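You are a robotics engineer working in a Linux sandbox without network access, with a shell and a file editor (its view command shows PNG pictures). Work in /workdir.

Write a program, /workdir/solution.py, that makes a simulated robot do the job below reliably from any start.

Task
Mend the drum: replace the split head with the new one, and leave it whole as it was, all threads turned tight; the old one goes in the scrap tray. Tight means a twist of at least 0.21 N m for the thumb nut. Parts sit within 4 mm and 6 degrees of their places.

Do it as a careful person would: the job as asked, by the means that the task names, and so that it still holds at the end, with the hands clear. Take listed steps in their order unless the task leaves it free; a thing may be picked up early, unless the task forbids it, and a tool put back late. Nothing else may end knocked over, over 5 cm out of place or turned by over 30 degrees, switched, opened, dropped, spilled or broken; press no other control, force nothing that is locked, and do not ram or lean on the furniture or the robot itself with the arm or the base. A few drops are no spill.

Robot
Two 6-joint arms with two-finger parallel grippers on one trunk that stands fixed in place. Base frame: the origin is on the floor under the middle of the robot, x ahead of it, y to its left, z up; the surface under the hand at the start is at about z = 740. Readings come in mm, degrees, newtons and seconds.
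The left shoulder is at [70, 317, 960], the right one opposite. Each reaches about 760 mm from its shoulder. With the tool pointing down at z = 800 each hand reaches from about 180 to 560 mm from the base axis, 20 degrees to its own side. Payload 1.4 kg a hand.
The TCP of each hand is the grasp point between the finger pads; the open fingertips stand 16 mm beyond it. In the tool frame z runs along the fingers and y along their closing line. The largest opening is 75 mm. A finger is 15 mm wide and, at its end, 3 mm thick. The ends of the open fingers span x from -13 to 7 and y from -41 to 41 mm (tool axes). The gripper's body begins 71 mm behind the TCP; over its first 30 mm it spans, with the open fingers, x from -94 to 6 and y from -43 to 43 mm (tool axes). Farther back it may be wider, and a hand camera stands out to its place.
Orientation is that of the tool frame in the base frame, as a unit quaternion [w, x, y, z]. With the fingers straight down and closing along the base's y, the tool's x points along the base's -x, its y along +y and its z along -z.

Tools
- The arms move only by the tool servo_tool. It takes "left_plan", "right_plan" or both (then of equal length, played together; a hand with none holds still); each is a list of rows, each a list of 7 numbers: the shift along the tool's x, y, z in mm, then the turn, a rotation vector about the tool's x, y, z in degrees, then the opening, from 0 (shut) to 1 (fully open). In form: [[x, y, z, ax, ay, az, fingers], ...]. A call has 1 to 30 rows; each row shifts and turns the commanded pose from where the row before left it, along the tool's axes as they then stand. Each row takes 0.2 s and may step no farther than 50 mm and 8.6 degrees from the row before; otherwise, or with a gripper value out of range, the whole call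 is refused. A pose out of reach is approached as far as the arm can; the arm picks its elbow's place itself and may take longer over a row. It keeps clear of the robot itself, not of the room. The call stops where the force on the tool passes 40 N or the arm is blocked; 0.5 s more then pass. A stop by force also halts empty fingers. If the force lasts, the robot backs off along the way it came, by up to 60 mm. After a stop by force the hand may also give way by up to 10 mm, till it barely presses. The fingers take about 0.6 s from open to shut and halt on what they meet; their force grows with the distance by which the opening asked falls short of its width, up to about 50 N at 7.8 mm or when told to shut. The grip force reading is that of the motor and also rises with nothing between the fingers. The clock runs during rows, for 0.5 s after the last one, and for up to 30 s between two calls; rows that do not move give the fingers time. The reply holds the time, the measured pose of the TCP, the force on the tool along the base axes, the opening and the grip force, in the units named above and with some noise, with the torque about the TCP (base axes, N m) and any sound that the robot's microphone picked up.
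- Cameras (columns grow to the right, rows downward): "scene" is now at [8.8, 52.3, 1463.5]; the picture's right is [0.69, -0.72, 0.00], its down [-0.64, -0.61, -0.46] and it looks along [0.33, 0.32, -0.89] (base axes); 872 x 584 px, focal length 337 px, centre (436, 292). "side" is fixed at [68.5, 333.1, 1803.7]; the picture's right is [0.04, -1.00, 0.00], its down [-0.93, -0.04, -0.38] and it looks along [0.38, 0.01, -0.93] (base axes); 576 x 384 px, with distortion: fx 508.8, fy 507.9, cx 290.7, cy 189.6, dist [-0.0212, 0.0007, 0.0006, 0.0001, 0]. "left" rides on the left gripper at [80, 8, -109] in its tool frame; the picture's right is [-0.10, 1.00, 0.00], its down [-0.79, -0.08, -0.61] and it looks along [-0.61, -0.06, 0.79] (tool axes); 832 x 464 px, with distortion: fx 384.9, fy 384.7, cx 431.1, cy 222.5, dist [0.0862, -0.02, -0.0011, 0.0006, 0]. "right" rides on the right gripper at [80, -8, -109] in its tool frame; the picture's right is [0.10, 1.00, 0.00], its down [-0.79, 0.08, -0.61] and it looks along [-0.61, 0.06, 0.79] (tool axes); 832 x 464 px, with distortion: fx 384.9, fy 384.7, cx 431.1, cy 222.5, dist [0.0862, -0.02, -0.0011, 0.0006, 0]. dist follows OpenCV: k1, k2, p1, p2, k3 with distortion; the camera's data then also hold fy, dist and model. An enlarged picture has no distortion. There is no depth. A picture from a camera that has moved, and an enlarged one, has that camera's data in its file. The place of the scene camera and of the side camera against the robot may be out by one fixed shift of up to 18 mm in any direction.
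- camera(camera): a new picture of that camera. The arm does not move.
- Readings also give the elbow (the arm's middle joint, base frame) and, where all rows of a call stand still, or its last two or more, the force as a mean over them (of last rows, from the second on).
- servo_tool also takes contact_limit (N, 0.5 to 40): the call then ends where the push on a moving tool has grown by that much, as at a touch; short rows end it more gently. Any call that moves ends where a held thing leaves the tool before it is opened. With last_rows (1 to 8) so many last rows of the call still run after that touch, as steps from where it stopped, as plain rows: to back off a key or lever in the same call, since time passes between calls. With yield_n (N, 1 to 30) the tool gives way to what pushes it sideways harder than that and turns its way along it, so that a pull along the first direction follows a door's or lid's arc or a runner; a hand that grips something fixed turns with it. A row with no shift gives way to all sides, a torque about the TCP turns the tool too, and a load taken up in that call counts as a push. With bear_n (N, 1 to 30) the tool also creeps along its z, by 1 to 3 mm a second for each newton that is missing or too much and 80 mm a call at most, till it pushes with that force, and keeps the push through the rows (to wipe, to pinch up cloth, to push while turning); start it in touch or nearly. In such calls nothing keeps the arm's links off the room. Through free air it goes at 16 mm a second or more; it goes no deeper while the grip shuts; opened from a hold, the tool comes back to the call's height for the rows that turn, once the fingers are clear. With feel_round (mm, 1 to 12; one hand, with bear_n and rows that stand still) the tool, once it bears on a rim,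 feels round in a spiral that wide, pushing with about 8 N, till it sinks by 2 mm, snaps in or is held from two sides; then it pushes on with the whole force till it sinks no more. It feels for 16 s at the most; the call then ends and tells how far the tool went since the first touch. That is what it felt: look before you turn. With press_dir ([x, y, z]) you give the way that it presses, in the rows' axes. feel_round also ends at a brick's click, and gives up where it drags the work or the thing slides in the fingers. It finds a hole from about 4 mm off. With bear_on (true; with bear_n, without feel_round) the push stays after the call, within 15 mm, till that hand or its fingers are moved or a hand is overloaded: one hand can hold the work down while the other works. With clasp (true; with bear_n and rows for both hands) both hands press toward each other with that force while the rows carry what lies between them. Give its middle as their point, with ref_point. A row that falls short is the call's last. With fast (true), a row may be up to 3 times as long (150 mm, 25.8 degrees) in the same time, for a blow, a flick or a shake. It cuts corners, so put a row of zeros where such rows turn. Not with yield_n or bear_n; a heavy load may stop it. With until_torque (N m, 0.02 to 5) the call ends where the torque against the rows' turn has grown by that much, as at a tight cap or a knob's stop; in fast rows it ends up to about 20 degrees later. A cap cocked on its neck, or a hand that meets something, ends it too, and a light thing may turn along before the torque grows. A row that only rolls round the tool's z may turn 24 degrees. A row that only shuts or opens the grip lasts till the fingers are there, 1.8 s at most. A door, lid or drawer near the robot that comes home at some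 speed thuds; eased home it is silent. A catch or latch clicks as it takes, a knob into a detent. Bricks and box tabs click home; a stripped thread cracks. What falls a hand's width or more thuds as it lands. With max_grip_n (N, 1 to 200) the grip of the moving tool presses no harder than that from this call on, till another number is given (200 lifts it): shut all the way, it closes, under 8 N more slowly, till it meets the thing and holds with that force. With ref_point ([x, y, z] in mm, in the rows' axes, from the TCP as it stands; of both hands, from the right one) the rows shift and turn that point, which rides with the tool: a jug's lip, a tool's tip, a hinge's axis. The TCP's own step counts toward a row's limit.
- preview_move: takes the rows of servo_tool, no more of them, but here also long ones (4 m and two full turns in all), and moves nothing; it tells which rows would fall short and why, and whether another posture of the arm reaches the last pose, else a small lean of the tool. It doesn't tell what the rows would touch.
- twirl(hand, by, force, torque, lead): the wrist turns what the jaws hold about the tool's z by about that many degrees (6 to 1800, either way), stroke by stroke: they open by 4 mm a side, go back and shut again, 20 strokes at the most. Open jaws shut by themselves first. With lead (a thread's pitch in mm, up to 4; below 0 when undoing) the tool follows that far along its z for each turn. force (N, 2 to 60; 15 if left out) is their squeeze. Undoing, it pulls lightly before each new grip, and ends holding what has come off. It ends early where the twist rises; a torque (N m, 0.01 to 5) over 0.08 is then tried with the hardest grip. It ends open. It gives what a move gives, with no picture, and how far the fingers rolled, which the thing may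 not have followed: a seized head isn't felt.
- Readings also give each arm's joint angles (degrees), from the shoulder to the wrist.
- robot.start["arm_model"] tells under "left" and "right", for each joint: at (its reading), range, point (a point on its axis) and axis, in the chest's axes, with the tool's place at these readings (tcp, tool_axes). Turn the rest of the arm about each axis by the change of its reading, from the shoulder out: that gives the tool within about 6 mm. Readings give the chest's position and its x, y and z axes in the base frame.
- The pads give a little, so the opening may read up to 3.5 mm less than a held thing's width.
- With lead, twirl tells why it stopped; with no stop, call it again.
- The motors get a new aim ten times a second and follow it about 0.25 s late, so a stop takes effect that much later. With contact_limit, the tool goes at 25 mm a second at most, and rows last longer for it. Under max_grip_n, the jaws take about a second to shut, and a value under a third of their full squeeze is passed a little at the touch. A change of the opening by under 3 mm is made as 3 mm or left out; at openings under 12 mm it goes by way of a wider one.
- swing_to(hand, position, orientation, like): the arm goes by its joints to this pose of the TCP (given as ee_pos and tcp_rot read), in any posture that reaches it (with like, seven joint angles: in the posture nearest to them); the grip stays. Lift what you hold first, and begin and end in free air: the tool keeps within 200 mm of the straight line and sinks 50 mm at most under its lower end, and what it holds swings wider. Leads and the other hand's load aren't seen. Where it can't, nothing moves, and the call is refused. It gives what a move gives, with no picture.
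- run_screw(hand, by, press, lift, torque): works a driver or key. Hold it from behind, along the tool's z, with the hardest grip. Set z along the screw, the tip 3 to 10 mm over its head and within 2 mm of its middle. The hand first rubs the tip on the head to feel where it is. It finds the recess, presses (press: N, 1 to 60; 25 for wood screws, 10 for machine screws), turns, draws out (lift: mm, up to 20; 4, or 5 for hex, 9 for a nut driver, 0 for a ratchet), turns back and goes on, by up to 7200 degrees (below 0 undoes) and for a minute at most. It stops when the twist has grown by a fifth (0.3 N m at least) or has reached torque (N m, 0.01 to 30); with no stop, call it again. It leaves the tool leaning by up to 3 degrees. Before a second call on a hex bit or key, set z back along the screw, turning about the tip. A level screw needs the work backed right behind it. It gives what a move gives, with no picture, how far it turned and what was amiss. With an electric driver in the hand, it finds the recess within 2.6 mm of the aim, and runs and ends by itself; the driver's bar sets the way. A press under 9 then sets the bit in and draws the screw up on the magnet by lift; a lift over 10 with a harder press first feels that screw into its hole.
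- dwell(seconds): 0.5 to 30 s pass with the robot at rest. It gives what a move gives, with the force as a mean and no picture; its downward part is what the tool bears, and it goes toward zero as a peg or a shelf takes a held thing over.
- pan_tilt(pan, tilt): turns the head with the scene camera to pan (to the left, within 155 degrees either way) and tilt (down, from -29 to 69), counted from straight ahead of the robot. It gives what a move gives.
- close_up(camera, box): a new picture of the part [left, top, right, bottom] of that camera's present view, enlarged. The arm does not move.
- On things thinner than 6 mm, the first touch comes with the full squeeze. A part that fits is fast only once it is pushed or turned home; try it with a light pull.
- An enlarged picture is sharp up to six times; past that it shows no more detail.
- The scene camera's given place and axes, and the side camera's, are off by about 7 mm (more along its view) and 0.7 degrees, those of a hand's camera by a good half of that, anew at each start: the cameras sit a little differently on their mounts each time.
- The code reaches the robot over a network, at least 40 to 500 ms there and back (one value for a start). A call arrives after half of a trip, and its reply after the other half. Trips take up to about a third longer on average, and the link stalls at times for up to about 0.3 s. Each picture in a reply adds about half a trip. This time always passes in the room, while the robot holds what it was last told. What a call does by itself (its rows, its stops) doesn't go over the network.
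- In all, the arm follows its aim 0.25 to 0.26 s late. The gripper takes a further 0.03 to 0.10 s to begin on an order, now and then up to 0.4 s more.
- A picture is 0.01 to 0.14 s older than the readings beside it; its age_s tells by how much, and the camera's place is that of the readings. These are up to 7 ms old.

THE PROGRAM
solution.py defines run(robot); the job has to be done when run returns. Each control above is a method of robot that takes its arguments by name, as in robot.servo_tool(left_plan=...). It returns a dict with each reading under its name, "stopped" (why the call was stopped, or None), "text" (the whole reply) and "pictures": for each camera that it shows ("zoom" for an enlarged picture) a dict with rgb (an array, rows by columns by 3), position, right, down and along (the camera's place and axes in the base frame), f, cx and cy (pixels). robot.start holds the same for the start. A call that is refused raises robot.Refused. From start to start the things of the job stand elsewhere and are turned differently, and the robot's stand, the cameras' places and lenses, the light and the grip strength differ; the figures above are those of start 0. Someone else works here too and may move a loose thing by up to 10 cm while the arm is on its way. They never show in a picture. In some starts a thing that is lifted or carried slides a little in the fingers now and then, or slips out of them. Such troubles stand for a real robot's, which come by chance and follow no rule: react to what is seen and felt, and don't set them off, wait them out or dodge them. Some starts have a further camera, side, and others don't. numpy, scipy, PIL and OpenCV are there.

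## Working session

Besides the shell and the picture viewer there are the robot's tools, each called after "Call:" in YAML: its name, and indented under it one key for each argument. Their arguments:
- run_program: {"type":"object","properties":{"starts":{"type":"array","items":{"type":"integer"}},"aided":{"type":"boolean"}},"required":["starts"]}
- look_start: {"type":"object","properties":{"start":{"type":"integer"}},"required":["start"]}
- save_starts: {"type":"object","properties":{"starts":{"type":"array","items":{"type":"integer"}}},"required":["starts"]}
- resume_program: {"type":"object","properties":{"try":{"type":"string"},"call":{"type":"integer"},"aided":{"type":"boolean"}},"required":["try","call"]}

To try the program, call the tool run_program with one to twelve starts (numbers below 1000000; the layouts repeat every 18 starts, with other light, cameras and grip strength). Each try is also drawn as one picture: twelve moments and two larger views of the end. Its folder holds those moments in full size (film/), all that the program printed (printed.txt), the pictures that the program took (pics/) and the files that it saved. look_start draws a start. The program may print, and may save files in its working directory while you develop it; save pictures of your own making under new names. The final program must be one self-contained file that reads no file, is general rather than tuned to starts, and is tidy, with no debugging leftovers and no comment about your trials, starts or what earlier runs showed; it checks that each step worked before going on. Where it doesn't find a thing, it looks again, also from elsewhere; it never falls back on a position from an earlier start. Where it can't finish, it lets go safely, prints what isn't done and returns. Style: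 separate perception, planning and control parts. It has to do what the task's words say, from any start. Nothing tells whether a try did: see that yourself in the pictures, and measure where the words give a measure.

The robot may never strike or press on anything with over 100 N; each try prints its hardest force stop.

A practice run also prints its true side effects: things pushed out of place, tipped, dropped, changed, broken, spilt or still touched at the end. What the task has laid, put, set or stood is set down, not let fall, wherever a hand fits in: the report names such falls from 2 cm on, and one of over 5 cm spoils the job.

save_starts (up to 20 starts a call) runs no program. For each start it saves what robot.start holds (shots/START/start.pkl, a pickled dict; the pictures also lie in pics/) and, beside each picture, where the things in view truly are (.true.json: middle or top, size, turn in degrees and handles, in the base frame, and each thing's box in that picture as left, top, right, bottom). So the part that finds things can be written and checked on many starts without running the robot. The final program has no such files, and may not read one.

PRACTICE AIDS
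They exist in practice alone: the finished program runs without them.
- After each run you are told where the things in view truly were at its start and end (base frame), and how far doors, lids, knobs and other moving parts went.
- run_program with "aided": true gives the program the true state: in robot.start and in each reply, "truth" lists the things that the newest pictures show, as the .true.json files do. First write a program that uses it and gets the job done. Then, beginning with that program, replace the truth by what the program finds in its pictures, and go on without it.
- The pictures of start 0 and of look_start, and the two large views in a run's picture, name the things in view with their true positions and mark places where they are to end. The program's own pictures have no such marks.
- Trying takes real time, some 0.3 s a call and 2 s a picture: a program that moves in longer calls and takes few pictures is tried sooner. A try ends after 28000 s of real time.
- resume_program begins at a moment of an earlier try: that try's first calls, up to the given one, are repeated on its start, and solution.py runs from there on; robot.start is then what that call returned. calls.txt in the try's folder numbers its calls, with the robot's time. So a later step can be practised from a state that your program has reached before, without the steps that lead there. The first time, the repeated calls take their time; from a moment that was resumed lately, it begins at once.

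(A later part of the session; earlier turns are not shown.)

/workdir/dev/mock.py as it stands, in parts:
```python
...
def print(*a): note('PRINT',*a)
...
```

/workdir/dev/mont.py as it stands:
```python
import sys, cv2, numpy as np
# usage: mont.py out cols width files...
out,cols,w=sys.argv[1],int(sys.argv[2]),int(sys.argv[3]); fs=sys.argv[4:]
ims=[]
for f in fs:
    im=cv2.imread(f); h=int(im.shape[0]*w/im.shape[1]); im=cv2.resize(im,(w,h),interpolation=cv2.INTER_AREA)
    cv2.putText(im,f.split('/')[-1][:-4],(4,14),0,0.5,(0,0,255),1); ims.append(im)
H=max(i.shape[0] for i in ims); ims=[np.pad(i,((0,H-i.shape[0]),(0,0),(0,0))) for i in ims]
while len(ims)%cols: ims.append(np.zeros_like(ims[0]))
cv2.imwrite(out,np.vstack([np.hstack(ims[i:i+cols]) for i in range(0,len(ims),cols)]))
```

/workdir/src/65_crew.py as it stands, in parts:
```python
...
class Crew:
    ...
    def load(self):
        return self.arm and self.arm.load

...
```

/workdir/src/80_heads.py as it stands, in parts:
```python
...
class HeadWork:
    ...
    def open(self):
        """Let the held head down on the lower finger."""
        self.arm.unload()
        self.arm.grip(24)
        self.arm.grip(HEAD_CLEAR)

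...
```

```bash
cd /workdir && cat src/80_heads.py src/90_job.py; cat dev/lib4.py dev/mock.py dev/off.py build.sh
```

```text
# ======================================================================================
# The job: the heads
# ======================================================================================

class HeadWork:
    """Carries a head by its edge, with the hand coming from the side."""

    def __init__(self, crew, name, source, target):
        self.world, self.eyes, self.name = crew.world, crew.eyes, name
        if crew.load:
            roll = 90 if crew.arm.load_pose[1, 2] * tool_turn(0, 90, 90)[2, 1] > 0 else -90
            self.taking = self.leaving = plan_side_grip(self.world, crew.arm.reach, roll, target)[1]
        else:
            _, self.taking, self.leaving = plan_head_move(self.world, crew.reaches, source, target)
        if self.leaving is None:
            raise Mishap(f"no arm can carry the {name} from the {source} to the {target}")
        fresh = self.leaving.side not in crew.calibrated
        self.arm = crew.take_arm(self.leaving.side)
        if fresh:
            _, *grips = plan_head_move(self.world, [self.arm.reach], source, target)
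            self.taking, self.leaving = grips if grips[1] else (self.taking, self.leaving)
        note('HEAD', source, self.taking.side, self.taking.roll, self.taking.azimuth, self.taking.pitch, self.leaving.azimuth, self.leaving.pitch, 't', self.arm.reply['t'])  #DBG

    def enter(self, name, level, depth):
        """Bring the open fingers round the head's edge; returns where that edge is."""
        arm, grip = self.arm, self.taking

        def edge():
            return grip.edge(self.world.place(name, level)[:3, 3])
        arm.travel(arm.joints(grip.pose(edge() + 25 * UP, -25, HEAD_CLEAR)), HEAD_CLEAR)
        self.eyes.confirm(arm, name)
        arm.glide(grip.pose(edge() - 4 * UP, -20, HEAD_CLEAR), step=6, free=True)
        self.eyes.look(arm, name, doubts=Eyes.DOUBTS[:2])
        T = grip.pose(edge() - 4 * UP, depth, HEAD_CLEAR)
        arm.glide(T, step=4)
        note('   enter miss', arm.miss(T), arm.force)  #DBG
        if np.linalg.norm(arm.miss(T)) > 9:
            raise Mishap(f"the fingers did not get round the {self.name}")
        return edge()

    def lift(self, depth, rise, step):
        """Close on the head, which then lies flat between the pads, and raise it."""
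        arm, flat = self.arm, SideGrip(self.arm.name, self.taking.roll, 0, 0)
        arm.hold(self.name, inv(flat.pose(flat.edge(np.zeros(3)), depth, HEAD_HEIGHT)))
        self.world.remove(self.name)
        arm.glide(shift(z=rise) @ arm.tool, step=step, opening=0, free=True)
        self.eyes.check_load(arm)

    def take_from_shell(self):
        self.enter("drum", HEAD_SEAT, SHALLOW - 2)
        self.world.touch()
        self.lift(SHALLOW, 160 * np.sin(np.radians(self.taking.pitch)) + 30, 5)

    def take_from_rest(self):
        arm, world, grip = self.arm, self.world, self.taking
        q = plan_view(arm.reach, arm.mount, world.place(self.name, 40)[:3, 3], 0, 280, 40)
        if q is not None:
            arm.travel(q, Arm.FULL_WIDTH)
            self.eyes.confirm(arm, self.name)
        edge = self.enter(self.name, NEW_HEAD_LEVEL, DEEP)
        arm.glide(grip.pose(edge + 135 * np.sin(np.radians(grip.pitch)) * UP, DEEP, HEAD_HEIGHT), step=4)
        world.stand("rest", world.place(self.name))
        self.lift(DEEP, 45, 8)

    def open(self):
        """Let the held head down on the lower finger."""
        self.arm.unload()
        self.arm.grip(24)
        self.arm.grip(HEAD_CLEAR)

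    def leave_in_tray(self):
        """Stand the far edge on the tray's floor, then lower the near edge on the lower finger."""
        arm, world, grip = self.arm, self.world, self.leaving

        def touching():
            T = grip.pose(tray_edge(world, grip), SHALLOW, HEAD_HEIGHT)
            return shift(z=TABLE + TRAY_FLOOR - apply(T @ arm.load_pose, HEAD.rim)[:, 2].min()) @ T
        self.eyes.look(self.eyes.scene, "tray")
        arm.travel(arm.joints(shift(z=35) @ touching()))
        self.eyes.check_load(arm)
        self.eyes.confirm(arm, "tray")
        arm.glide(shift(z=-5) @ touching(), step=5)
        edge, rises = tray_edge(world, grip), np.arange(10.0, 30, 3)
        self.open()
        free = arm.reach.ease([grip.pose(edge + rise * UP, SHALLOW, HEAD_CLEAR) for rise in rises], HEAD_CLEAR) > 3
        rise = rises[np.argmax(free)] if free.any() else rises[-1]
        world.stand(self.name, shift(*(edge + HEAD_RADIUS * grip.ahead)), TRAY_FLOOR, (8, 8, 1))
        arm.glide(grip.pose(edge + rise * UP, SHALLOW, HEAD_CLEAR), step=5)
        arm.glide(grip.pose(edge + (rise + 4) * UP, -12, HEAD_CLEAR), step=4)
        arm.glide(grip.pose(edge + 70 * UP, -12, HEAD_CLEAR), step=10)

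    def lay_on_shell(self):
        """Hook the far side of the collar over the shell, then let the near side down on the lower finger."""
        arm, world, grip = self.arm, self.world, self.leaving

        def hooking(beyond, above):
            """The tool pose that has the collar's far lip so far beyond and above the shell's far rim."""
            lying = grip.turn @ arm.load_pose
            lip = apply(lying, SHELL_RADIUS * unit((grip.ahead @ lying[:3, :3]) * [1, 1, 0]))
            return shift(*(world.place("drum", SHELL_TOP + above)[:3, 3] + (SHELL_RADIUS + beyond) * grip.ahead - lip)) @ grip.turn
        self.eyes.look(self.eyes.scene, "drum")
        arm.travel(arm.joints(hooking(4, 35)))
        for above in (10, -10):
            self.eyes.check_load(arm)
            self.eyes.look(arm, "drum", doubts=Eyes.DOUBTS[:2])
            self.eyes.sight(arm)
            arm.glide(hooking(4, above), step=4)
        arm.glide(hooking(-1, -11), step=2)
        world.touch()
        world.fitted[self.name] = SEATS[self.name]
        self.open()
        edge = grip.edge(world.place("drum", HEAD_SEAT)[:3, 3])
        over_rim = SHELL_TOP - HEAD_SEAT + 6
        for rise, depth, step in ((over_rim + DEEP * np.sin(np.radians(grip.pitch)), DEEP, 4), (over_rim, 4, 3), (-3, 4, 3),
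                                  (-3, -20, 5), (30, -25, 10)):
            arm.glide(grip.pose(edge + rise * UP, depth, HEAD_CLEAR), step=step)


# ======================================================================================
# The job as a whole
# ======================================================================================

class Job:
    """The steps of the repair. Each one starts from what the world holds, so it can be repeated after a mishap."""

    TRIES = 7

    def __init__(self, robot):
        self.crew = Crew(robot)
        self.world = self.crew.world
        self.tight = set()
        self.steps = [("find the parts", self.crew.survey),
                      ("take the thumb nuts off", self.remove_nuts),
                      ("take the hoop off", self.remove_hoop),
                      ("put the split head in the scrap tray", self.scrap_old_head),
                      ("lay the new head on the shell", self.fit_new_head),
                      ("put the hoop back", self.fit_hoop),
                      ("put the thumb nuts back", self.fit_nuts),
                      ("tighten the thumb nuts", self.tighten_nuts),
                      ("check the drum", self.check)]

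    def nut_order(self, rods, crosswise=False):
        crew = self.crew
        order = plan_nut_order(self.world, [arm.reach for arm in crew.arms.values()], crew.arm and crew.arm.name, rods, crosswise)
        return sorted(order, key=lambda i: NUTS[i] != crew.load)

    def remove_nuts(self):
        crew, world = self.crew, self.world
        rods = self.nut_order([i for i, name in enumerate(NUTS) if name not in world.standing])
        world.remove("hoop's place")
        reaches = [arm.reach for arm in crew.arms.values()]
        plan = plan_hoop(world, reaches, crew.eye)
        if plan:
            world.stand("hoop's place", plan[2])
        keep_out = head_room(world, reaches)
        for i in rods:
            work = NutWork(crew, i)
            if NUTS[i] in world.fitted:
                work.take_off()
            work.set_down(keep_out)
        world.remove("hoop's place")

    def remove_hoop(self):
        crew, world = self.crew, self.world
        spot = None
        if "hoop" in world.fitted:
            plan = plan_hoop(world, crew.reaches, crew.eye)
            if plan is None:
                raise Mishap("no arm can carry the hoop to a free place")
            side, grip, spot = plan
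            HoopWork(crew, side).take(grip)
        if crew.load:
            if spot is None:
                spot = next(hoop_spots(world, crew.arm.reach, inv(crew.arm.load_pose)), None)
            if spot is None:
                raise Mishap("there is no place for the hoop")
            HoopWork(crew, crew.arm.name).set_down(spot)

    def scrap_old_head(self):
        crew, world = self.crew, self.world
        if "old head" not in world.standing:
            work = HeadWork(crew, "old head", "drum", "tray")
            if not crew.load:
                work.take_from_shell()
            work.leave_in_tray()
        crew.park(crew.arm)
        if not crew.find("old head") or world.ground(world.place("old head")[:3, 3]) != TRAY_FLOOR:
            raise Unfinished("the split head is not seen in the scrap tray")

    def sits_well(self, name, tilt):
        """Whether a part that should be on the drum lies level on its seat."""
        T = self.crew.fitted_pose(name)
        if T is None:
            self.world.remove(name)
            self.world.lost[name] = self.world.place("drum") @ SEATS[name]
            raise Mishap(f"the {name} is not seen on the drum")
        return tilt_of(T) < tilt and np.linalg.norm(T[:3, 3] - SEATS[name][:3, 3]) < 5

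    def fit_new_head(self):
        crew, world = self.crew, self.world
        for _ in range(4):
            if "new head" in world.fitted and self.sits_well("new head", 2.5):
                return
            if world.standing.get("new head", NEW_HEAD_LEVEL) != NEW_HEAD_LEVEL:
                raise Unfinished("the new head lies where no finger gets under it")
            on_shell = "new head" in world.fitted
            work = HeadWork(crew, "new head", "drum" if on_shell else "rest", "drum")
            if on_shell:
                work.take_from_shell()
            elif not crew.load:
                work.take_from_rest()
            work.lay_on_shell()
        raise Mishap("the new head does not lie level on the shell")

    def fit_hoop(self):
        crew, world = self.crew, self.world
        for _ in range(4):
            if "hoop" in world.fitted and self.sits_well("hoop", 2.0):
                return
            if not crew.load:
                plan = plan_hoop_take(world, crew.reaches, crew.eye)
                if plan is None:
                    raise Mishap("no arm can carry the hoop to the drum")
                HoopWork(crew, plan[0]).take(plan[1])
            quarter = plan_hoop_quarter(world, crew.arm.reach, inv(crew.arm.load_pose), crew.eye)
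            HoopWork(crew, crew.arm.name).put_on(quarter)
        raise Mishap("the hoop does not lie level on the head")

    def fit_nuts(self):
        world = self.world
        rods = [i for i, name in enumerate(NUTS) if name not in world.fitted or world.fitted[name][2, 3] > NUT_SEAT + 1.1]
        for i in self.nut_order(rods):
            work = NutWork(self.crew, i)
            if NUTS[i] in world.standing:
                work.pick_up()
            if self.crew.load:
                work.slip_on()
            work.run_down()

    def tighten_nuts(self):
        for i in self.nut_order(sorted(set(range(4)) - self.tight), crosswise=True):
            NutWork(self.crew, i).tighten()
            self.tight.add(i)

    def check(self):
        crew, world = self.crew, self.world
        for name in world.fitted:
            T = crew.fitted_pose(name) if name != "new head" else SEATS[name]
            if T is None or np.linalg.norm(T[:3, 3] - SEATS[name][:3, 3]) > 5:
                raise Unfinished(f"the {name} is not seen on its seat")
        astray = world.astray()
        note('astray', astray[:2, 3], heading(astray[:, 0]))  #DBG
        if np.hypot(*astray[:2, 3]) > 45 or abs(heading(astray[:, 0])) > 28:
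            raise Unfinished("the drum has crept from its place")

    def persist(self, step):
        """Carry a step out, looking again and repeating it after each mishap."""
        trouble = None
        for _ in range(self.TRIES):
            try:
                if trouble and self.crew.arm:
                    self.crew.recover()
                return step()
            except Mishap as mishap:
                trouble = str(mishap)
                print(f"Trying again: {trouble}")
                trace()  #DBG
        raise Unfinished(trouble)

    def withdraw(self):
        """Set down what is held and take the hands clear, as far as that can be done."""
        crew = self.crew
        for _ in range(3):
            try:
                if crew.load:
                    crew.put_aside()
                if crew.arm and not crew.load:
                    crew.arm.back_off()
                    crew.park(crew.arm)
                return
            except Mishap as mishap:
                print(f"While withdrawing: {mishap}")

    def do(self):
        while self.steps:
            try:
                checkpoint(self)  #DBG
                self.persist(self.steps[0][1])
            except Unfinished as reason:
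                self.withdraw()
                print(f"Stopped because {reason}. Not done: {', '.join(text for text, _ in self.steps)}.")
                return
            del self.steps[0]
        self.withdraw()
        print("The drum is mended.")


def run(robot):
    Job(robot).do()


# ---- development only
import pickle as _pickle, time as _time, traceback as _tb, copyreg as _copyreg
np.set_printoptions(precision=2, suppress=True, linewidth=220)
LOG=[]; _notes=open('notes.txt','w'); SPENT={}
def note(*a): print(*a,file=_notes,flush=True)
def trace(): note('MISHAP #',Logged.count,' < '.join(f'{f.name}' for f in _tb.extract_tb(__import__('sys').exc_info()[2])[:0:-1]),'|',__import__('sys').exc_info()[1])
class Logged:
    count=0; truth=None; time=0
    def __init__(self, robot):
        self._r=robot; self.start=robot.start; self.Refused=robot.Refused; self.t0=_time.time(); Logged.truth=robot.start.get('truth')
        LOG.append(('start',{}, self._strip(robot.start)))
    def _strip(self,r):
        o={k:v for k,v in r.items() if k!='pictures'}
        o['pictures']={c:{a:b for a,b in p.items() if a!='rgb'} for c,p in r.get('pictures',{}).items()}
        return o
    def __getattr__(self,name):
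        f=getattr(self._r,name)
        def g(**kw):
            t=_time.time(); r=f(**kw); Logged.count+=1; s=SPENT.setdefault(name,[0,0]); s[0]+=1; s[1]+=_time.time()-t
            LOG.append((name,kw,self._strip(r))); Logged.time=r.get('t',Logged.time)
            Logged.truth=r.get('truth',Logged.truth)
            extra=[l for l in r['text'].split('\n') if not l.startswith(('left_','right_','t:','chest','head pan','left joints','right joints'))]
            if name not in ('camera','close_up') and (extra or r.get('stopped')): note('   #',Logged.count,name,str(extra or r.get('stopped'))[:150])
            return r
        return g
def draw(pic,shape,T,others=(),img=None,col=None):
    if img is None: img=np.ascontiguousarray(pic.rgb[...,::-1]).copy()
    rows,px,n,s=visible_edges(pic,shape,T,others)
    cols=[(0,0,255),(0,255,0),(255,0,0),(255,0,255),(255,255,0),(0,160,255)]
    for r,p in zip(rows,px):
        cv2.circle(img,tuple(np.rint(p*16).astype(int)),12,col or cols[int(r[9])%6],-1,cv2.LINE_AA,4)
    return img
def overlay(tag,pic,shape,T,others=()): cv2.imwrite(f'o{Logged.count:04d}{tag}.jpg',draw(pic,shape,T,others),[1,70])
TRUE={'drum':'small drum shell','hoop':'drum hoop','tray':'scrap tray','old head':'split head',**dict.fromkeys(NUTS,'thumb nut')}
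def truth_of(name,near=None):
    t=Logged.truth
    if t is None: return ''
    ts=[x for x in (t['things'] if isinstance(t,dict) else t) if x['name']==TRUE.get(name,name) and 'centre' in x]
    if not ts: return ''
    x=min(ts,key=lambda n:flat_distance(n['centre'],near)) if near is not None else ts[0]
    return 'true %s %d %d'%([int(v) for v in x['centre']],x['yaw'],x['tilt'])
def tr(work): return truth_of(work.name,work.arm.tool[:3,3])+' '+truth_of('drum')
def seen(eyes,viewer,name,pic,shape,fit,others,mm,level,noise):
    W=eyes.world; P=W.place(name); guess=inv(W.estimator.camera(viewer))@W.place(name,level); d=untwist(inv(guess)@fit.T)
    core=name=='drum' and mm==0
    note('  core' if core else ' look '+name,viewer.name[0],mm,'#',Logged.count,'sup %.2f n %d sur %.0f'%(fit.support,fit.count,fit.surprise),'d',d[[0,1,2,5]].round(1),*(() if core else ('est',P[:2,3].round(1),'%.1f'%heading(P[:,0]),truth_of(name,P[:3,3]))))
    if not core and (mm>1 or fit.support<0.36 or viewer.name=='scene' or name!='drum' or Logged.count%4==0): overlay('' if mm<1 else '_%d'%mm,pic,shape,fit.T,others)
def held(eyes,arm,pic,centred,fit,pivot):
    T=arm.mount@fit.T@shift(*-pivot)@arm.load_pose; c=apply(arm.tool@T,[0,0,SHAPES[arm.load].height/2])
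    note(' held',arm.load,'#',Logged.count,'sup %.2f n %d'%(fit.support,fit.count),'moved',untwist(shift(*-pivot)@T@inv(arm.load_pose)@shift(*pivot)).round(1),'tilt %.1f'%tilt_of(arm.tool@T),'w',arm.width,'est',c.round(1),truth_of(arm.load,c))
    overlay('h',pic,centred,fit.T)
def sighted(eyes,arm,pic,guess,fit,others):
    W=eyes.world; T=inv(W.place('drum'))@W.estimator.camera(eyes.scene)@fit.T; c=(W.place('drum')@T)[:3,3]-W.place('drum')[:3,3]
    note(' sight',arm.load,'#',Logged.count,'sup %.2f n %d'%(fit.support,fit.count),'moved',untwist(inv(guess)@fit.T).round(1),'rel',c.round(1),'yaw %.1f tilt %.1f'%(heading(T[:,0]),tilt_of(T)),truth_of(arm.load),truth_of('drum'))
    overlay('s',pic,SHAPES[arm.load],fit.T,others)
def checkpoint(job,name=None):
    name=name or str(9-len(job.steps))
    class P(_pickle.Pickler):
        def persistent_id(self,o):
            if isinstance(o,Logged): return 'robot'
            if isinstance(o,type) and globals().get(o.__name__) is o and o.__module__==Crew.__module__: return 'C:'+o.__name__
        def reducer_override(self,o):
            if isinstance(o,Picture): return (_copyreg._reconstructor,(type(o),object,None),{k:v for k,v in o.__dict__.items() if k not in ('rgb','tone','blocked')})
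            if type(o).__module__==Crew.__module__ and not isinstance(o,type): return (_copyreg._reconstructor,(type(o),object,None),{k:({a:b for a,b in v.items() if a!='pictures'} if k=='reply' else v) for k,v in o.__dict__.items()})
            return NotImplemented
    with open(f'ck_{name}.pkl','wb') as f: P(f).dump((Logged.count,job.crew,job.tight,len(job.steps)))
    note('CHECKPOINT',name,Logged.count,job.steps[0][0],'t',Logged.time,'real %.0f'%(_time.time()-job.crew.robot.t0))
def restore(robot,path):
    class U(_pickle.Unpickler):
        def persistent_load(self,i): return robot if i=='robot' else globals()[i[2:]]
    Logged.count,crew,tight,left=U(open(path,'rb')).load()
    global Crew
    C=Crew; Crew=lambda r: crew
    try: job=Job(robot)
    finally: Crew=C
    job.tight=tight; job.steps=job.steps[len(job.steps)-left:]
    return job
def run(robot):
    robot=Logged(robot)
    try: main(robot)
    except BaseException:
        note(_tb.format_exc()); raise
    finally: _pickle.dump(LOG,open('log.pkl','wb')); note('END t',Logged.time,'real %.0f cpu %.0f'%(_time.time()-robot.t0,_time.process_time()),{k:(a,round(b)) for k,(a,b) in SPENT.items()})
def main(robot): Job(robot).do()
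# offline dry run: perfect arm, no pictures
import sys
exec(open('/workdir/dev/off.py').read())
N=[]
def note(*a): N.append(' '.join(str(x) for x in a))
def tr(*a): return ''
def trace():
    import traceback; note('MISHAP',' < '.join(f.name for f in traceback.extract_tb(sys.exc_info()[2])[:0:-1]),sys.exc_info()[1])
def checkpoint(job): note('CK',job.steps[0][0],job.crew.robot.t)
def print(*a): note('PRINT',*a)
class Logged: count=0
class Mock:
    class Refused(Exception): pass
    def __init__(s): s.start=START; s.r=dict(START); s.r['stopped']=None; s.r['text']=''; s.t=0
    def servo_tool(s,left_plan=None,right_plan=None,**kw):
        side,rows=('left',left_plan) if left_plan else ('right',right_plan)
        T=pose(Rotation.from_quat(s.r[side+'_tcp_rot'],scalar_first=True).as_matrix(),s.r[side+'_ee_pos'])
        for r in rows: T=T@twist(np.array(r[:6]))
        s.t+=0.2*len(rows)+0.9
        s.r=dict(s.r); s.r[side+'_ee_pos']=T[:3,3]; s.r[side+'_tcp_rot']=Rotation.from_matrix(T[:3,:3]).as_quat(scalar_first=True); s.r[side+'_grip_width']=rows[-1][6]*75+(4 if rows[-1][6]<0.33 else 0); s.r['t']=round(s.t); s.r[side+'_torque']=[0,0,0.5]
        return s.r
def survey(self):
    D,H,Tr,w,l,s=maps()[LAYOUT]; W=self.world
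    for a in self.arms.values(): self.park(a)
    W.table,W.leaflet,W.surveyed=distance_from(~w),distance_from(l),D[:3,3]
    W.estimator.put('drum',shift(*s)@D); W.estimator.put('tray',shift(*s)@Tr); W.stand('new head',shift(*s)@H,NEW_HEAD_LEVEL)
    W.estimator.mark('home','drum'); W.estimator.mark('survey','drum')
Crew.survey=survey
Crew.calibrate=lambda self,arm: self.calibrated.add(arm.name)
Eyes.look=Eyes.sight=lambda *a,**k: True
Eyes.check_load=Eyes.view=Eyes.view_of=lambda *a,**k: None
Eyes.rod_tip=lambda self,arm,i: self.world.rod(i,ROD_TOP)
Eyes.fitted_pose=lambda self,v,name: SEATS[name]
Arm.FRICTION=Arm.FRICTION*1e-3
Arm.lower=lambda self,T,*a,**k: (self.glide(T),True)[1]
_stroke=NutWork.stroke
NutWork.stroke=lambda self,*a,**k: (_stroke(self,*a,**k),'until_torque' in k and self.undone<0.5)[1]
_play=Arm.play
def play(self,path,*a,**k):
    m=self.kin.margin(np.array(path)).min()
    if m<1: note('MARGIN',round(m,1),sys._getframe(2).f_code.co_name)
    return _play(self,path,*a,**k)
Arm.play=play
for LAYOUT in [int(a) for a in sys.argv[1:]] or sorted(maps()):
    N.clear(); t=time.time(); robot=Mock()
    try: run(robot)
    except Exception as e:
        import traceback; N.append('ERROR '+traceback.format_exc()[-700:])
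    keep=[]
    for i,l in enumerate(N):
        if l.startswith(('MARGIN','ERROR','MISHAP','PRINT Stop','  hoop take')) or l.startswith('   route') and (float(l.split()[-1])>10 or 'None' in l): keep.append(l.strip()[:900 if 'ERROR' in l else 110]+(' @%d'%i if 'route' in l else ''))
    sys.stdout.write(f"{LAYOUT} t {round(robot.t)} cpu {time.time()-t:.0f} "+''.join(l.split()[2][0] for l in N if l.startswith(('NUT','HEAD')))+' '+' | '.join(keep[:8])+'\n')
    open(f'/tmp/mock{LAYOUT}.txt','w').write('\n'.join(N))
import pickle,sys,glob,time,os
def note(*a): pass
exec(''.join(open(f).read() for f in sorted(glob.glob('/workdir/src/*.py'))))
np.set_printoptions(precision=1, suppress=True, linewidth=220)
START=pickle.load(open('/workdir/shots/0/start.pkl','rb'))
def maps():
    if os.path.exists('/workdir/dev/maps.pkl'): return pickle.load(open('/workdir/dev/maps.pkl','rb'))
    out={}
    for f in sorted(glob.glob('/workdir/runs/01[34]_start*/scene.pkl')):
        data,t=pickle.load(open(f,'rb'))[0]; t=t['things'] if isinstance(t,dict) else t
        pic=head_picture(data); D=find_drum(pic,pic.pose); col=Colours(pic,pic.pose,D); H=find_new_head(pic,pic.pose,col,D); Tr=find_tray(pic,pic.pose,col)
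        if H is None: H=upright(686,167,771); continue
        rt=[(D,118,105),(H,100,47)]; w,l=map_table(pic,pic.pose,col,rt); b=table_outline(w)
        for d2,_ in pickle.load(open(f,'rb'))[1:]:
            p2=head_picture(d2); w|=b&map_table(p2,p2.pose,Colours(p2,p2.pose,D),rt)[0]
        c=[x for x in t if x['name']=='drum hoop'][0]['centre']
        out[int(f.split('start')[1].split('/')[0])%18]=(D,H,Tr,w,l,np.r_[np.array(c[:2])-D[:2,3],0])
    pickle.dump(out,open('/workdir/dev/maps.pkl','wb')); return out
#!/bin/bash
# usage: build.sh [dev files...]
cd /workdir; cat src/*.py "$@" > solution.py; python3 -c "import ast;ast.parse(open('solution.py').read())"
```

```bash
cd /workdir && cat /tmp/sub.py; grep -h "look .* nut" runs/019_*/notes.txt | awk '{print $4, $5, $9, $11}' | sort | awk '{k=$1" "$2; a[k]=a[k]" "$3"/"$4} END {for (k in a) print k, a[k]}'; grep -h "look hoop\|look new head\|look old head" runs/019_*/notes.txt | sed 's/ d \[.*//' | awk '{printf "%s; ", $0} END {print ""}' | cut -c1-2500; grep -h "held .* nut" runs/019_*/notes.txt | awk '{printf "%s/%s ", $7,$9} END {print ""}'
```

```text
def sub(path,a,b):
    path='/workdir/'+path; s=open(path).read(); assert s.count(a)==1,(path,a,s.count(a)); open(path,'w').write(s.replace(a,b))
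def cut(path,a,b,new):
    """replace from a up to (not including) b; b=None: to the end"""
    path='/workdir/'+path; s=open(path).read(); assert s.count(a)==1,(path,a,s.count(a)); i=s.index(a); j=len(s) if b is None else s.index(b,i+1)
    open(path,'w').write(s[:i]+new+s[j:])
s 0.4  0.00/0 0.00/0 0.00/94 0.22/96 0.24/88 0.24/89 0.26/89 0.26/89 0.26/94 0.27/88 0.27/88 0.27/89 0.41/96 0.41/96 0.41/96 0.42/96 0.43/96 0.63/85 0.64/85 0.64/85 0.65/85 0.65/85 0.66/85 0.69/83 0.69/83 0.70/83 0.70/83 0.70/83 0.71/83 0.72/95 0.72/95 0.73/95 0.74/95 0.74/96 0.75/95 0.75/96 0.75/96 0.75/96 0.76/94 0.76/95 0.76/96 0.78/101 0.78/97 0.78/98 0.78/98 0.78/98 0.78/98 0.78/98 0.79/101 0.79/97 0.80/99 0.80/99 0.80/99 0.80/99 0.80/99 0.81/99
l 6  0.01/104 0.09/104 0.09/105 0.10/102 0.10/104 0.10/105 0.13/99 0.17/79 0.17/80 0.18/80 0.18/80 0.22/80 0.29/85 0.33/50 0.35/84 0.35/84 0.37/83
l 0.4  0.01/105 0.03/73 0.08/81 0.08/83 0.08/83 0.09/81 0.11/106 0.11/107 0.12/105 0.12/105 0.12/106 0.12/81 0.13/105 0.29/85 0.35/84 0.35/84 0.36/84 0.41/86 0.45/83 0.46/84 0.47/84 0.48/107 0.53/86 0.61/106
r 6  0.34/88
l 40  0.09/104 0.14/101 0.14/96 0.14/99 0.14/99 0.15/98 0.17/80 0.17/80 0.21/79 0.22/57 0.22/73 0.23/80 0.29/85 0.33/50 0.35/84 0.35/84 0.37/83
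r 0.4  0.34/88 0.48/103
r 40  0.34/88
s 6  0.00/0 0.00/0 0.05/94 0.27/88 0.27/88 0.27/89 0.27/89 0.27/89 0.27/89 0.29/88 0.69/94 0.75/96
s 40  0.00/0 0.00/0 0.27/88 0.27/88 0.27/89 0.27/89 0.27/89 0.27/89 0.28/88 0.41/96
 look new head s 0.4 # 12 sup 0.50 n 327 sur 0;  look new head s 0.4 # 247 sup 0.50 n 327 sur 0;  look hoop l 0.4 # 334 sup 0.59 n 213 sur 12;  look old head s 0.4 # 367 sup 0.59 n 360 sur 1;  look new head l 0.4 # 369 sup 0.35 n 293 sur 1;  look new head l 6 # 369 sup 0.35 n 293 sur 1;  look new head l 40 # 369 sup 0.35 n 293 sur 1;  look new head l 0.4 # 371 sup 0.23 n 154 sur 1;  look new head l 6 # 371 sup 0.33 n 159 sur 2;  look new head l 40 # 371 sup 0.33 n 159 sur 1;  look new head l 0.4 # 373 sup 0.36 n 191 sur 10;  look hoop l 0.4 # 401 sup 0.56 n 210 sur 4;  look old head s 0.4 # 441 sup 0.59 n 360 sur 0;  look old head s 0.4 # 476 sup 0.59 n 360 sur 0;  look old head s 0.4 # 596 sup 0.59 n 360 sur 0;  look old head s 0.4 # 611 sup 0.59 n 360 sur 0;  look old head s 0.4 # 626 sup 0.58 n 360 sur 0;  look old head s 0.4 # 641 sup 0.59 n 360 sur 0;  look new head s 0.4 # 12 sup 0.56 n 338 sur 2;  look hoop l 0.4 # 371 sup 0.55 n 322 sur 16;  look old head s 0.4 # 392 sup 0.49 n 224 sur 0;  look new head l 0.4 # 394 sup 0.36 n 282 sur 1;  look new head l 0.4 # 396 sup 0.29 n 147 sur 1;  look new head l 6 # 396 sup 0.30 n 146 sur 0;  look new head l 40 # 396 sup 0.30 n 146 sur 0;  look new head l 0.4 # 398 sup 0.33 n 199 sur 3;  look new head l 6 # 398 sup 0.33 n 198 sur 2;  look hoop l 0.4 # 425 sup 0.56 n 304 sur 2;  look old head s 0.4 # 483 sup 0.48 n 224 sur 0;  look old head s 0.4 # 502 sup 0.49 n 224 sur 0;  look old head s 0.4 # 521 sup 0.49 n 224 sur 0;  look old head s 0.4 # 540 sup 0.49 n 224 sur 0;  look old head s 0.4 # 559 sup 0.49 n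 224 sur 0;  look old head s 0.4 # 578 sup 0.49 n 224 sur 0;  look new head s 0.4 # 12 sup 0.57 n 343 sur 1;  look new head s 0.4 # 227 sup 0.57 n 343 sur 1;  look new head s 0.4 # 248 sup 0.57 n 343 sur 1;  look new head s 0.4 # 304 sup 0.57 n 343 sur 1;  look new head s 0.4 # 467 sup 0.57 n 342 sur 1;  look hoop s 0.4 # 475 sup 0.17 n 392 sur 34;  look hoop s 6 # 475 sup 0.17 n 391 sur 22;  look hoop s 40 # 475 sup 0.18 n 427 sur 3;  look hoop s 0.4 # 476 sup 0.25 n 396 sur 33;  look hoop s 6 # 476 sup 0.26 n 400 sur 22;  look hoop s 40 # 476 sup 0.40 n 40 sur 19;  look new head s 0.4 # 499 sup 0.57 n 342 sur 1;  look hoop s 0.4 # 507 sup 0.02 n 541 sur 1;  look hoop s 6 # 507 sup 0.05 n 479 sur 24;  look hoop s 40 # 507 sup 0.25 n 257 sur 17;  look hoop s 0.4 # 508 sup 0.03 n 538 sur 0;  look hoop s 6 # 508 sup 0.07 n 479 sur 24;  look hoop s 40 # 508 sup 0.42 n 226 sur 18;  look old head s 0.4 # 510 sup 
0.48/57 0.50/54 0.57/58 0.52/57 0.63/51 0.52/51 0.66/57 0.55/56 0.44/51 0.50/56 0.43/57 0.40/59 0.46/61 0.47/58 0.58/80 0.47/80 0.56/54 0.47/54 0.55/57 0.51/58 0.52/57 0.44/56 0.47/58 0.44/60 0.60/60 0.60/60 0.70/76 0.67/76 0.65/73 0.60/75 
```

```bash
cd /workdir && grep "look .* nut [lr] " runs/019_*/notes.txt | awk '$9>0.27' | sed 's/runs.019_//; s/.notes.txt: look//' | cut -c1-170 | head -40
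```

```text
start0 first nut l 0.4 # 99 sup 0.35 n 84 sur 0 d [ 1.2 -1.  -0.1 -0.1] est [472.3 510.4] -38.9 true [462, 517, 758] 158 0
start0 first nut l 6 # 99 sup 0.35 n 84 sur 0 d [ 1.2 -1.  -0.1 -0. ] est [472.3 510.4] -38.9 true [462, 517, 758] 158 0
start0 first nut l 40 # 99 sup 0.35 n 84 sur 0 d [ 1.2 -1.  -0.1 -0. ] est [472.3 510.4] -38.9 true [462, 517, 758] 158 0
start0 second nut l 0.4 # 169 sup 0.35 n 84 sur 0 d [ 0.4 -0.8 -0.  -0. ] est [338.6 497.5] 131.8 true [328, 503, 758] -121 0
start0 second nut l 6 # 169 sup 0.35 n 84 sur 0 d [ 0.4 -0.8 -0.1 -0. ] est [338.6 497.5] 131.8 true [328, 503, 758] -121 0
start0 second nut l 40 # 169 sup 0.35 n 84 sur 0 d [ 0.4 -0.8 -0.1  0. ] est [338.6 497.5] 131.8 true [328, 503, 758] -121 0
start0 third nut l 0.4 # 238 sup 0.03 n 73 sur 1 d [-0.   2.6 -0.  -0.2] est [376.7 214.2] 119.3 true [364, 196, 762] -157 135
start0 third nut l 6 # 238 sup 0.33 n 50 sur 21 d [-24.2  17.9  -0.2  -0.1] est [376.7 214.2] 119.3 true [364, 196, 762] -157 135
start0 third nut l 40 # 238 sup 0.33 n 50 sur 1 d [-24.2  17.8  -0.1   0. ] est [376.7 214.2] 119.3 true [364, 196, 762] -157 135
start0 fourth nut l 0.4 # 322 sup 0.29 n 85 sur 1 d [ 1.9  0.8  0.2 -0.1] est [543.3 247.9] -142.9 true [537, 253, 758] 142 0
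start0 fourth nut l 6 # 322 sup 0.29 n 85 sur 0 d [ 1.9  0.8  0.2 -0. ] est [543.3 247.9] -142.9 true [537, 253, 758] 142 0
start0 fourth nut l 40 # 322 sup 0.29 n 85 sur 0 d [ 1.9  0.8  0.2 -0. ] est [543.3 247.9] -142.9 true [537, 253, 758] 142 0
start0 first nut l 0.4 # 423 sup 0.36 n 84 sur 4 d [-2.6  0.9 -0.2  0.3] est [472.4 512.4] -38.9 true [462, 517, 758] 158 0
start0 first nut l 6 # 423 sup 0.37 n 83 sur 0 d [-2.7  0.8 -0.   0. ] est [472.4 512.4] -38.9 true [462, 517, 758] 158 0
start0 first nut l 40 # 423 sup 0.37 n 83 sur 0 d [-2.7  0.8 -0.  -0. ] est [472.4 512.4] -38.9 true [462, 517, 758] 158 0
start0 second nut l 0.4 # 524 sup 0.45 n 83 sur 2 d [-0.1  1.5 -0.3 -0. ] est [339.7 499.4] 131.8 true [328, 503, 758] -121 0
start0 third nut l 0.4 # 583 sup 0.08 n 83 sur 9 d [ 2.1 -3.5 -0.1  0.3] est [366.4 178.2] 119.3 true [364, 196, 762] -157 135
start0 third nut l 6 # 583 sup 0.22 n 80 sur 5 d [ 9.8 -9.3 -0.   0. ] est [366.4 178.2] 119.3 true [364, 196, 762] -157 135
start0 third nut l 40 # 583 sup 0.23 n 80 sur 0 d [ 9.8 -9.3  0.  -0. ] est [366.4 178.2] 119.3 true [364, 196, 762] -157 135
start0 third nut l 0.4 # 598 sup 0.09 n 81 sur 20 d [ 5.2 -5.  -0.5  0.4] est [366.9 176.9] 119.3 true [364, 196, 762] -157 135
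start0 third nut l 6 # 598 sup 0.18 n 80 sur 5 d [  8.5 -10.5   0.    0.1] est [366.9 176.9] 119.3 true [364, 196, 762] -157 135
start0 third nut l 40 # 598 sup 0.17 n 80 sur 0 d [  8.7 -10.4  -0.   -0. ] est [366.9 176.9] 119.3 true [364, 196, 762] -157 135
start0 third nut l 0.4 # 613 sup 0.12 n 81 sur 23 d [ 5.5 -5.4 -0.4  0.5] est [366.9 176.9] 119.3 true [364, 196, 762] -157 135
start0 third nut l 6 # 613 sup 0.17 n 79 sur 5 d [  9.1 -11.1  -0.    0.1] est [366.9 176.9] 119.3 true [364, 196, 762] -157 135
start0 third nut l 40 # 613 sup 0.21 n 79 sur 0 d [10.8 -9.6 -0.  -0. ] est [366.9 176.9] 119.3 true [364, 196, 762] -157 135
start0 third nut l 0.4 # 628 sup 0.08 n 83 sur 14 d [ 2.9 -5.5 -0.2  0.4] est [367.  176.8] 119.3 true [364, 196, 762] -157 135
start0 third nut l 6 # 628 sup 0.17 n 80 sur 5 d [  8.5 -10.4   0.    0.1] est [367.  176.8] 119.3 true [364, 196, 762] -157 135
start0 third nut l 40 # 628 sup 0.22 n 73 sur 0 d [-22.7  15.   -0.   -0. ] est [367.  176.8] 119.3 true [364, 196, 762] -157 135
start0 third nut l 0.4 # 643 sup 0.08 n 81 sur 21 d [ 4.5 -6.  -0.5  0.4] est [367.1 176.7] 119.3 true [364, 196, 762] -157 135
start0 third nut l 6 # 643 sup 0.18 n 80 sur 5 d [  9.  -10.5  -0.2   0.1] est [367.1 176.7] 119.3 true [364, 196, 762] -157 135
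start0 third nut l 40 # 643 sup 0.17 n 80 sur 0 d [ 8.7 -9.4 -0.1  0. ] est [367.1 176.7] 119.3 true [364, 196, 762] -157 135
start1 first nut l 0.4 # 134 sup 0.48 n 107 sur 3 d [ 0.9 -0.2  1.  -0. ] est [473.2 161.4] -80.8 true [473, 155, 758] 142 0
start1 second nut l 0.4 # 204 sup 0.47 n 84 sur 1 d [ 0.8 -0.   0.8  0. ] est [ 330.2 -103.1] -36.0 true [331, -108, 758] 75 0
start1 third nut l 0.4 # 275 sup 0.46 n 84 sur 0 d [ 0.3 -1.2  0.1  0. ] est [293.2 -41.6] 105.3 true [295, -46, 758] 120 0
start1 fourth nut r 0.4 # 359 sup 0.34 n 88 sur 0 d [-1.6 -0.2  0.1  0.1] est [ 469.8 -174.4] -121.8 true [474, -175, 758] 171 0
start1 fourth nut r 6 # 359 sup 0.34 n 88 sur 0 d [-1.6 -0.2  0.1  0. ] est [ 469.8 -174.4] -121.8 true [474, -175, 758] 171 0
start1 fourth nut r 40 # 359 sup 0.34 n 88 sur 0 d [-1.6 -0.2  0.1  0. ] est [ 469.8 -174.4] -121.8 true [474, -175, 758] 171 0
start1 first nut l 0.4 # 467 sup 0.01 n 105 sur 4 d [ 2.  -2.2 -0.3 -0.1] est [472.4 159.4] -80.8 true [519, 190, 758] 88 180
start1 first nut l 6 # 467 sup 0.01 n 104 sur 0 d [-0.  -1.2 -0.  -0. ] est [472.4 159.4] -80.8 true [519, 190, 758] 88 180
start1 first nut l 40 # 467 sup 0.22 n 57 sur 2 d [-48.   25.4  -0.    0. ] est [472.4 159.4] -80.8 true [519, 190, 758] 88 180
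```

```bash
cd /workdir && python3 dev/mont.py view/a.png 3 420 runs/019_start0/o0322.jpg runs/019_start0/o0099.jpg runs/019_start1/o0359.jpg runs/019_start0/o0230h.jpg runs/019_start1/o0134.jpg runs/019_start0/o0238_6.jpg
```

```text
(no output)
```

View /workdir/view/a.png

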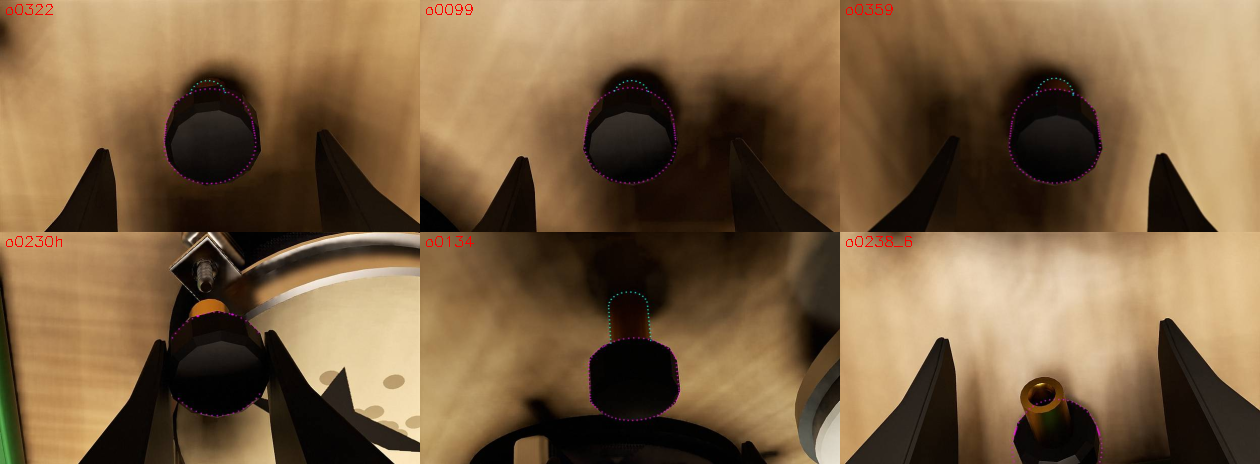

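```bash
cd /workdir && cat dev/pic.py; ls runs/019_start0/pics | head -5; python3 - <<'E'
import pickle
L=pickle.load(open('runs/019_start0/log.pkl','rb'))
print(len(L), L[322][0], L[322][1], L[322][2]['pictures'].keys(), [k for k in L[322][2]['pictures']['zoom']])
t=L[322][2].get('truth'); print(t[:2] if isinstance(t,list) else t)
E
```

```text
# montage of the program's pictures at given call numbers: pic.py run out cols width calls...
import sys,glob,os,subprocess,pickle
R=sys.argv[1]; L=pickle.load(open(R+'/log.pkl','rb'))
files=sorted([f for f in glob.glob(R+'/pics/*.png')],key=lambda f:int(os.path.basename(f).split('_')[0]))
nums=sorted({int(os.path.basename(f).split('_')[0]) for f in files})
calls=[i for i,(n,kw,r) in enumerate(L) if r.get('pictures')]
if len(nums)==len(calls)-1: calls=calls[1:]
assert len(nums)==len(calls),(len(nums),len(calls))
out=[]
for c in sys.argv[5:]:
    k=min(range(len(calls)),key=lambda j:abs(calls[j]-int(c)))
    f=glob.glob(R+'/pics/%03d_*.png'%nums[k])[0]; g='/tmp/c%d.png'%calls[k]; subprocess.run(['cp',f,g]); out.append(g)
subprocess.run(['python3','dev/mont.py',sys.argv[2],sys.argv[3],sys.argv[4]]+out)
000_left.json
000_left.png
000_right.json
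000_right.png
000_scene.json
647 close_up {'camera': 'left', 'box': [365, 73, 533, 241]} dict_keys(['zoom']) ['position', 'right', 'down', 'along', 'f', 'cx', 'cy', 'age_s']
[{'name': 'new head', 'centre': [545.0, 660.0, 779.0], 'size': [169.0, 169.0, 16.0], 'yaw': -63.0, 'tilt': 0, 'foot_top_z': [771.0, 787.0]}, {'name': 'drum hoop', 'centre': [390.0, 349.0, 821.0], 'size': [178.0, 178.0, 24.0], 'yaw': -89.0, 'tilt': 0, 'foot_top_z': [809.0, 833.0]}]
```

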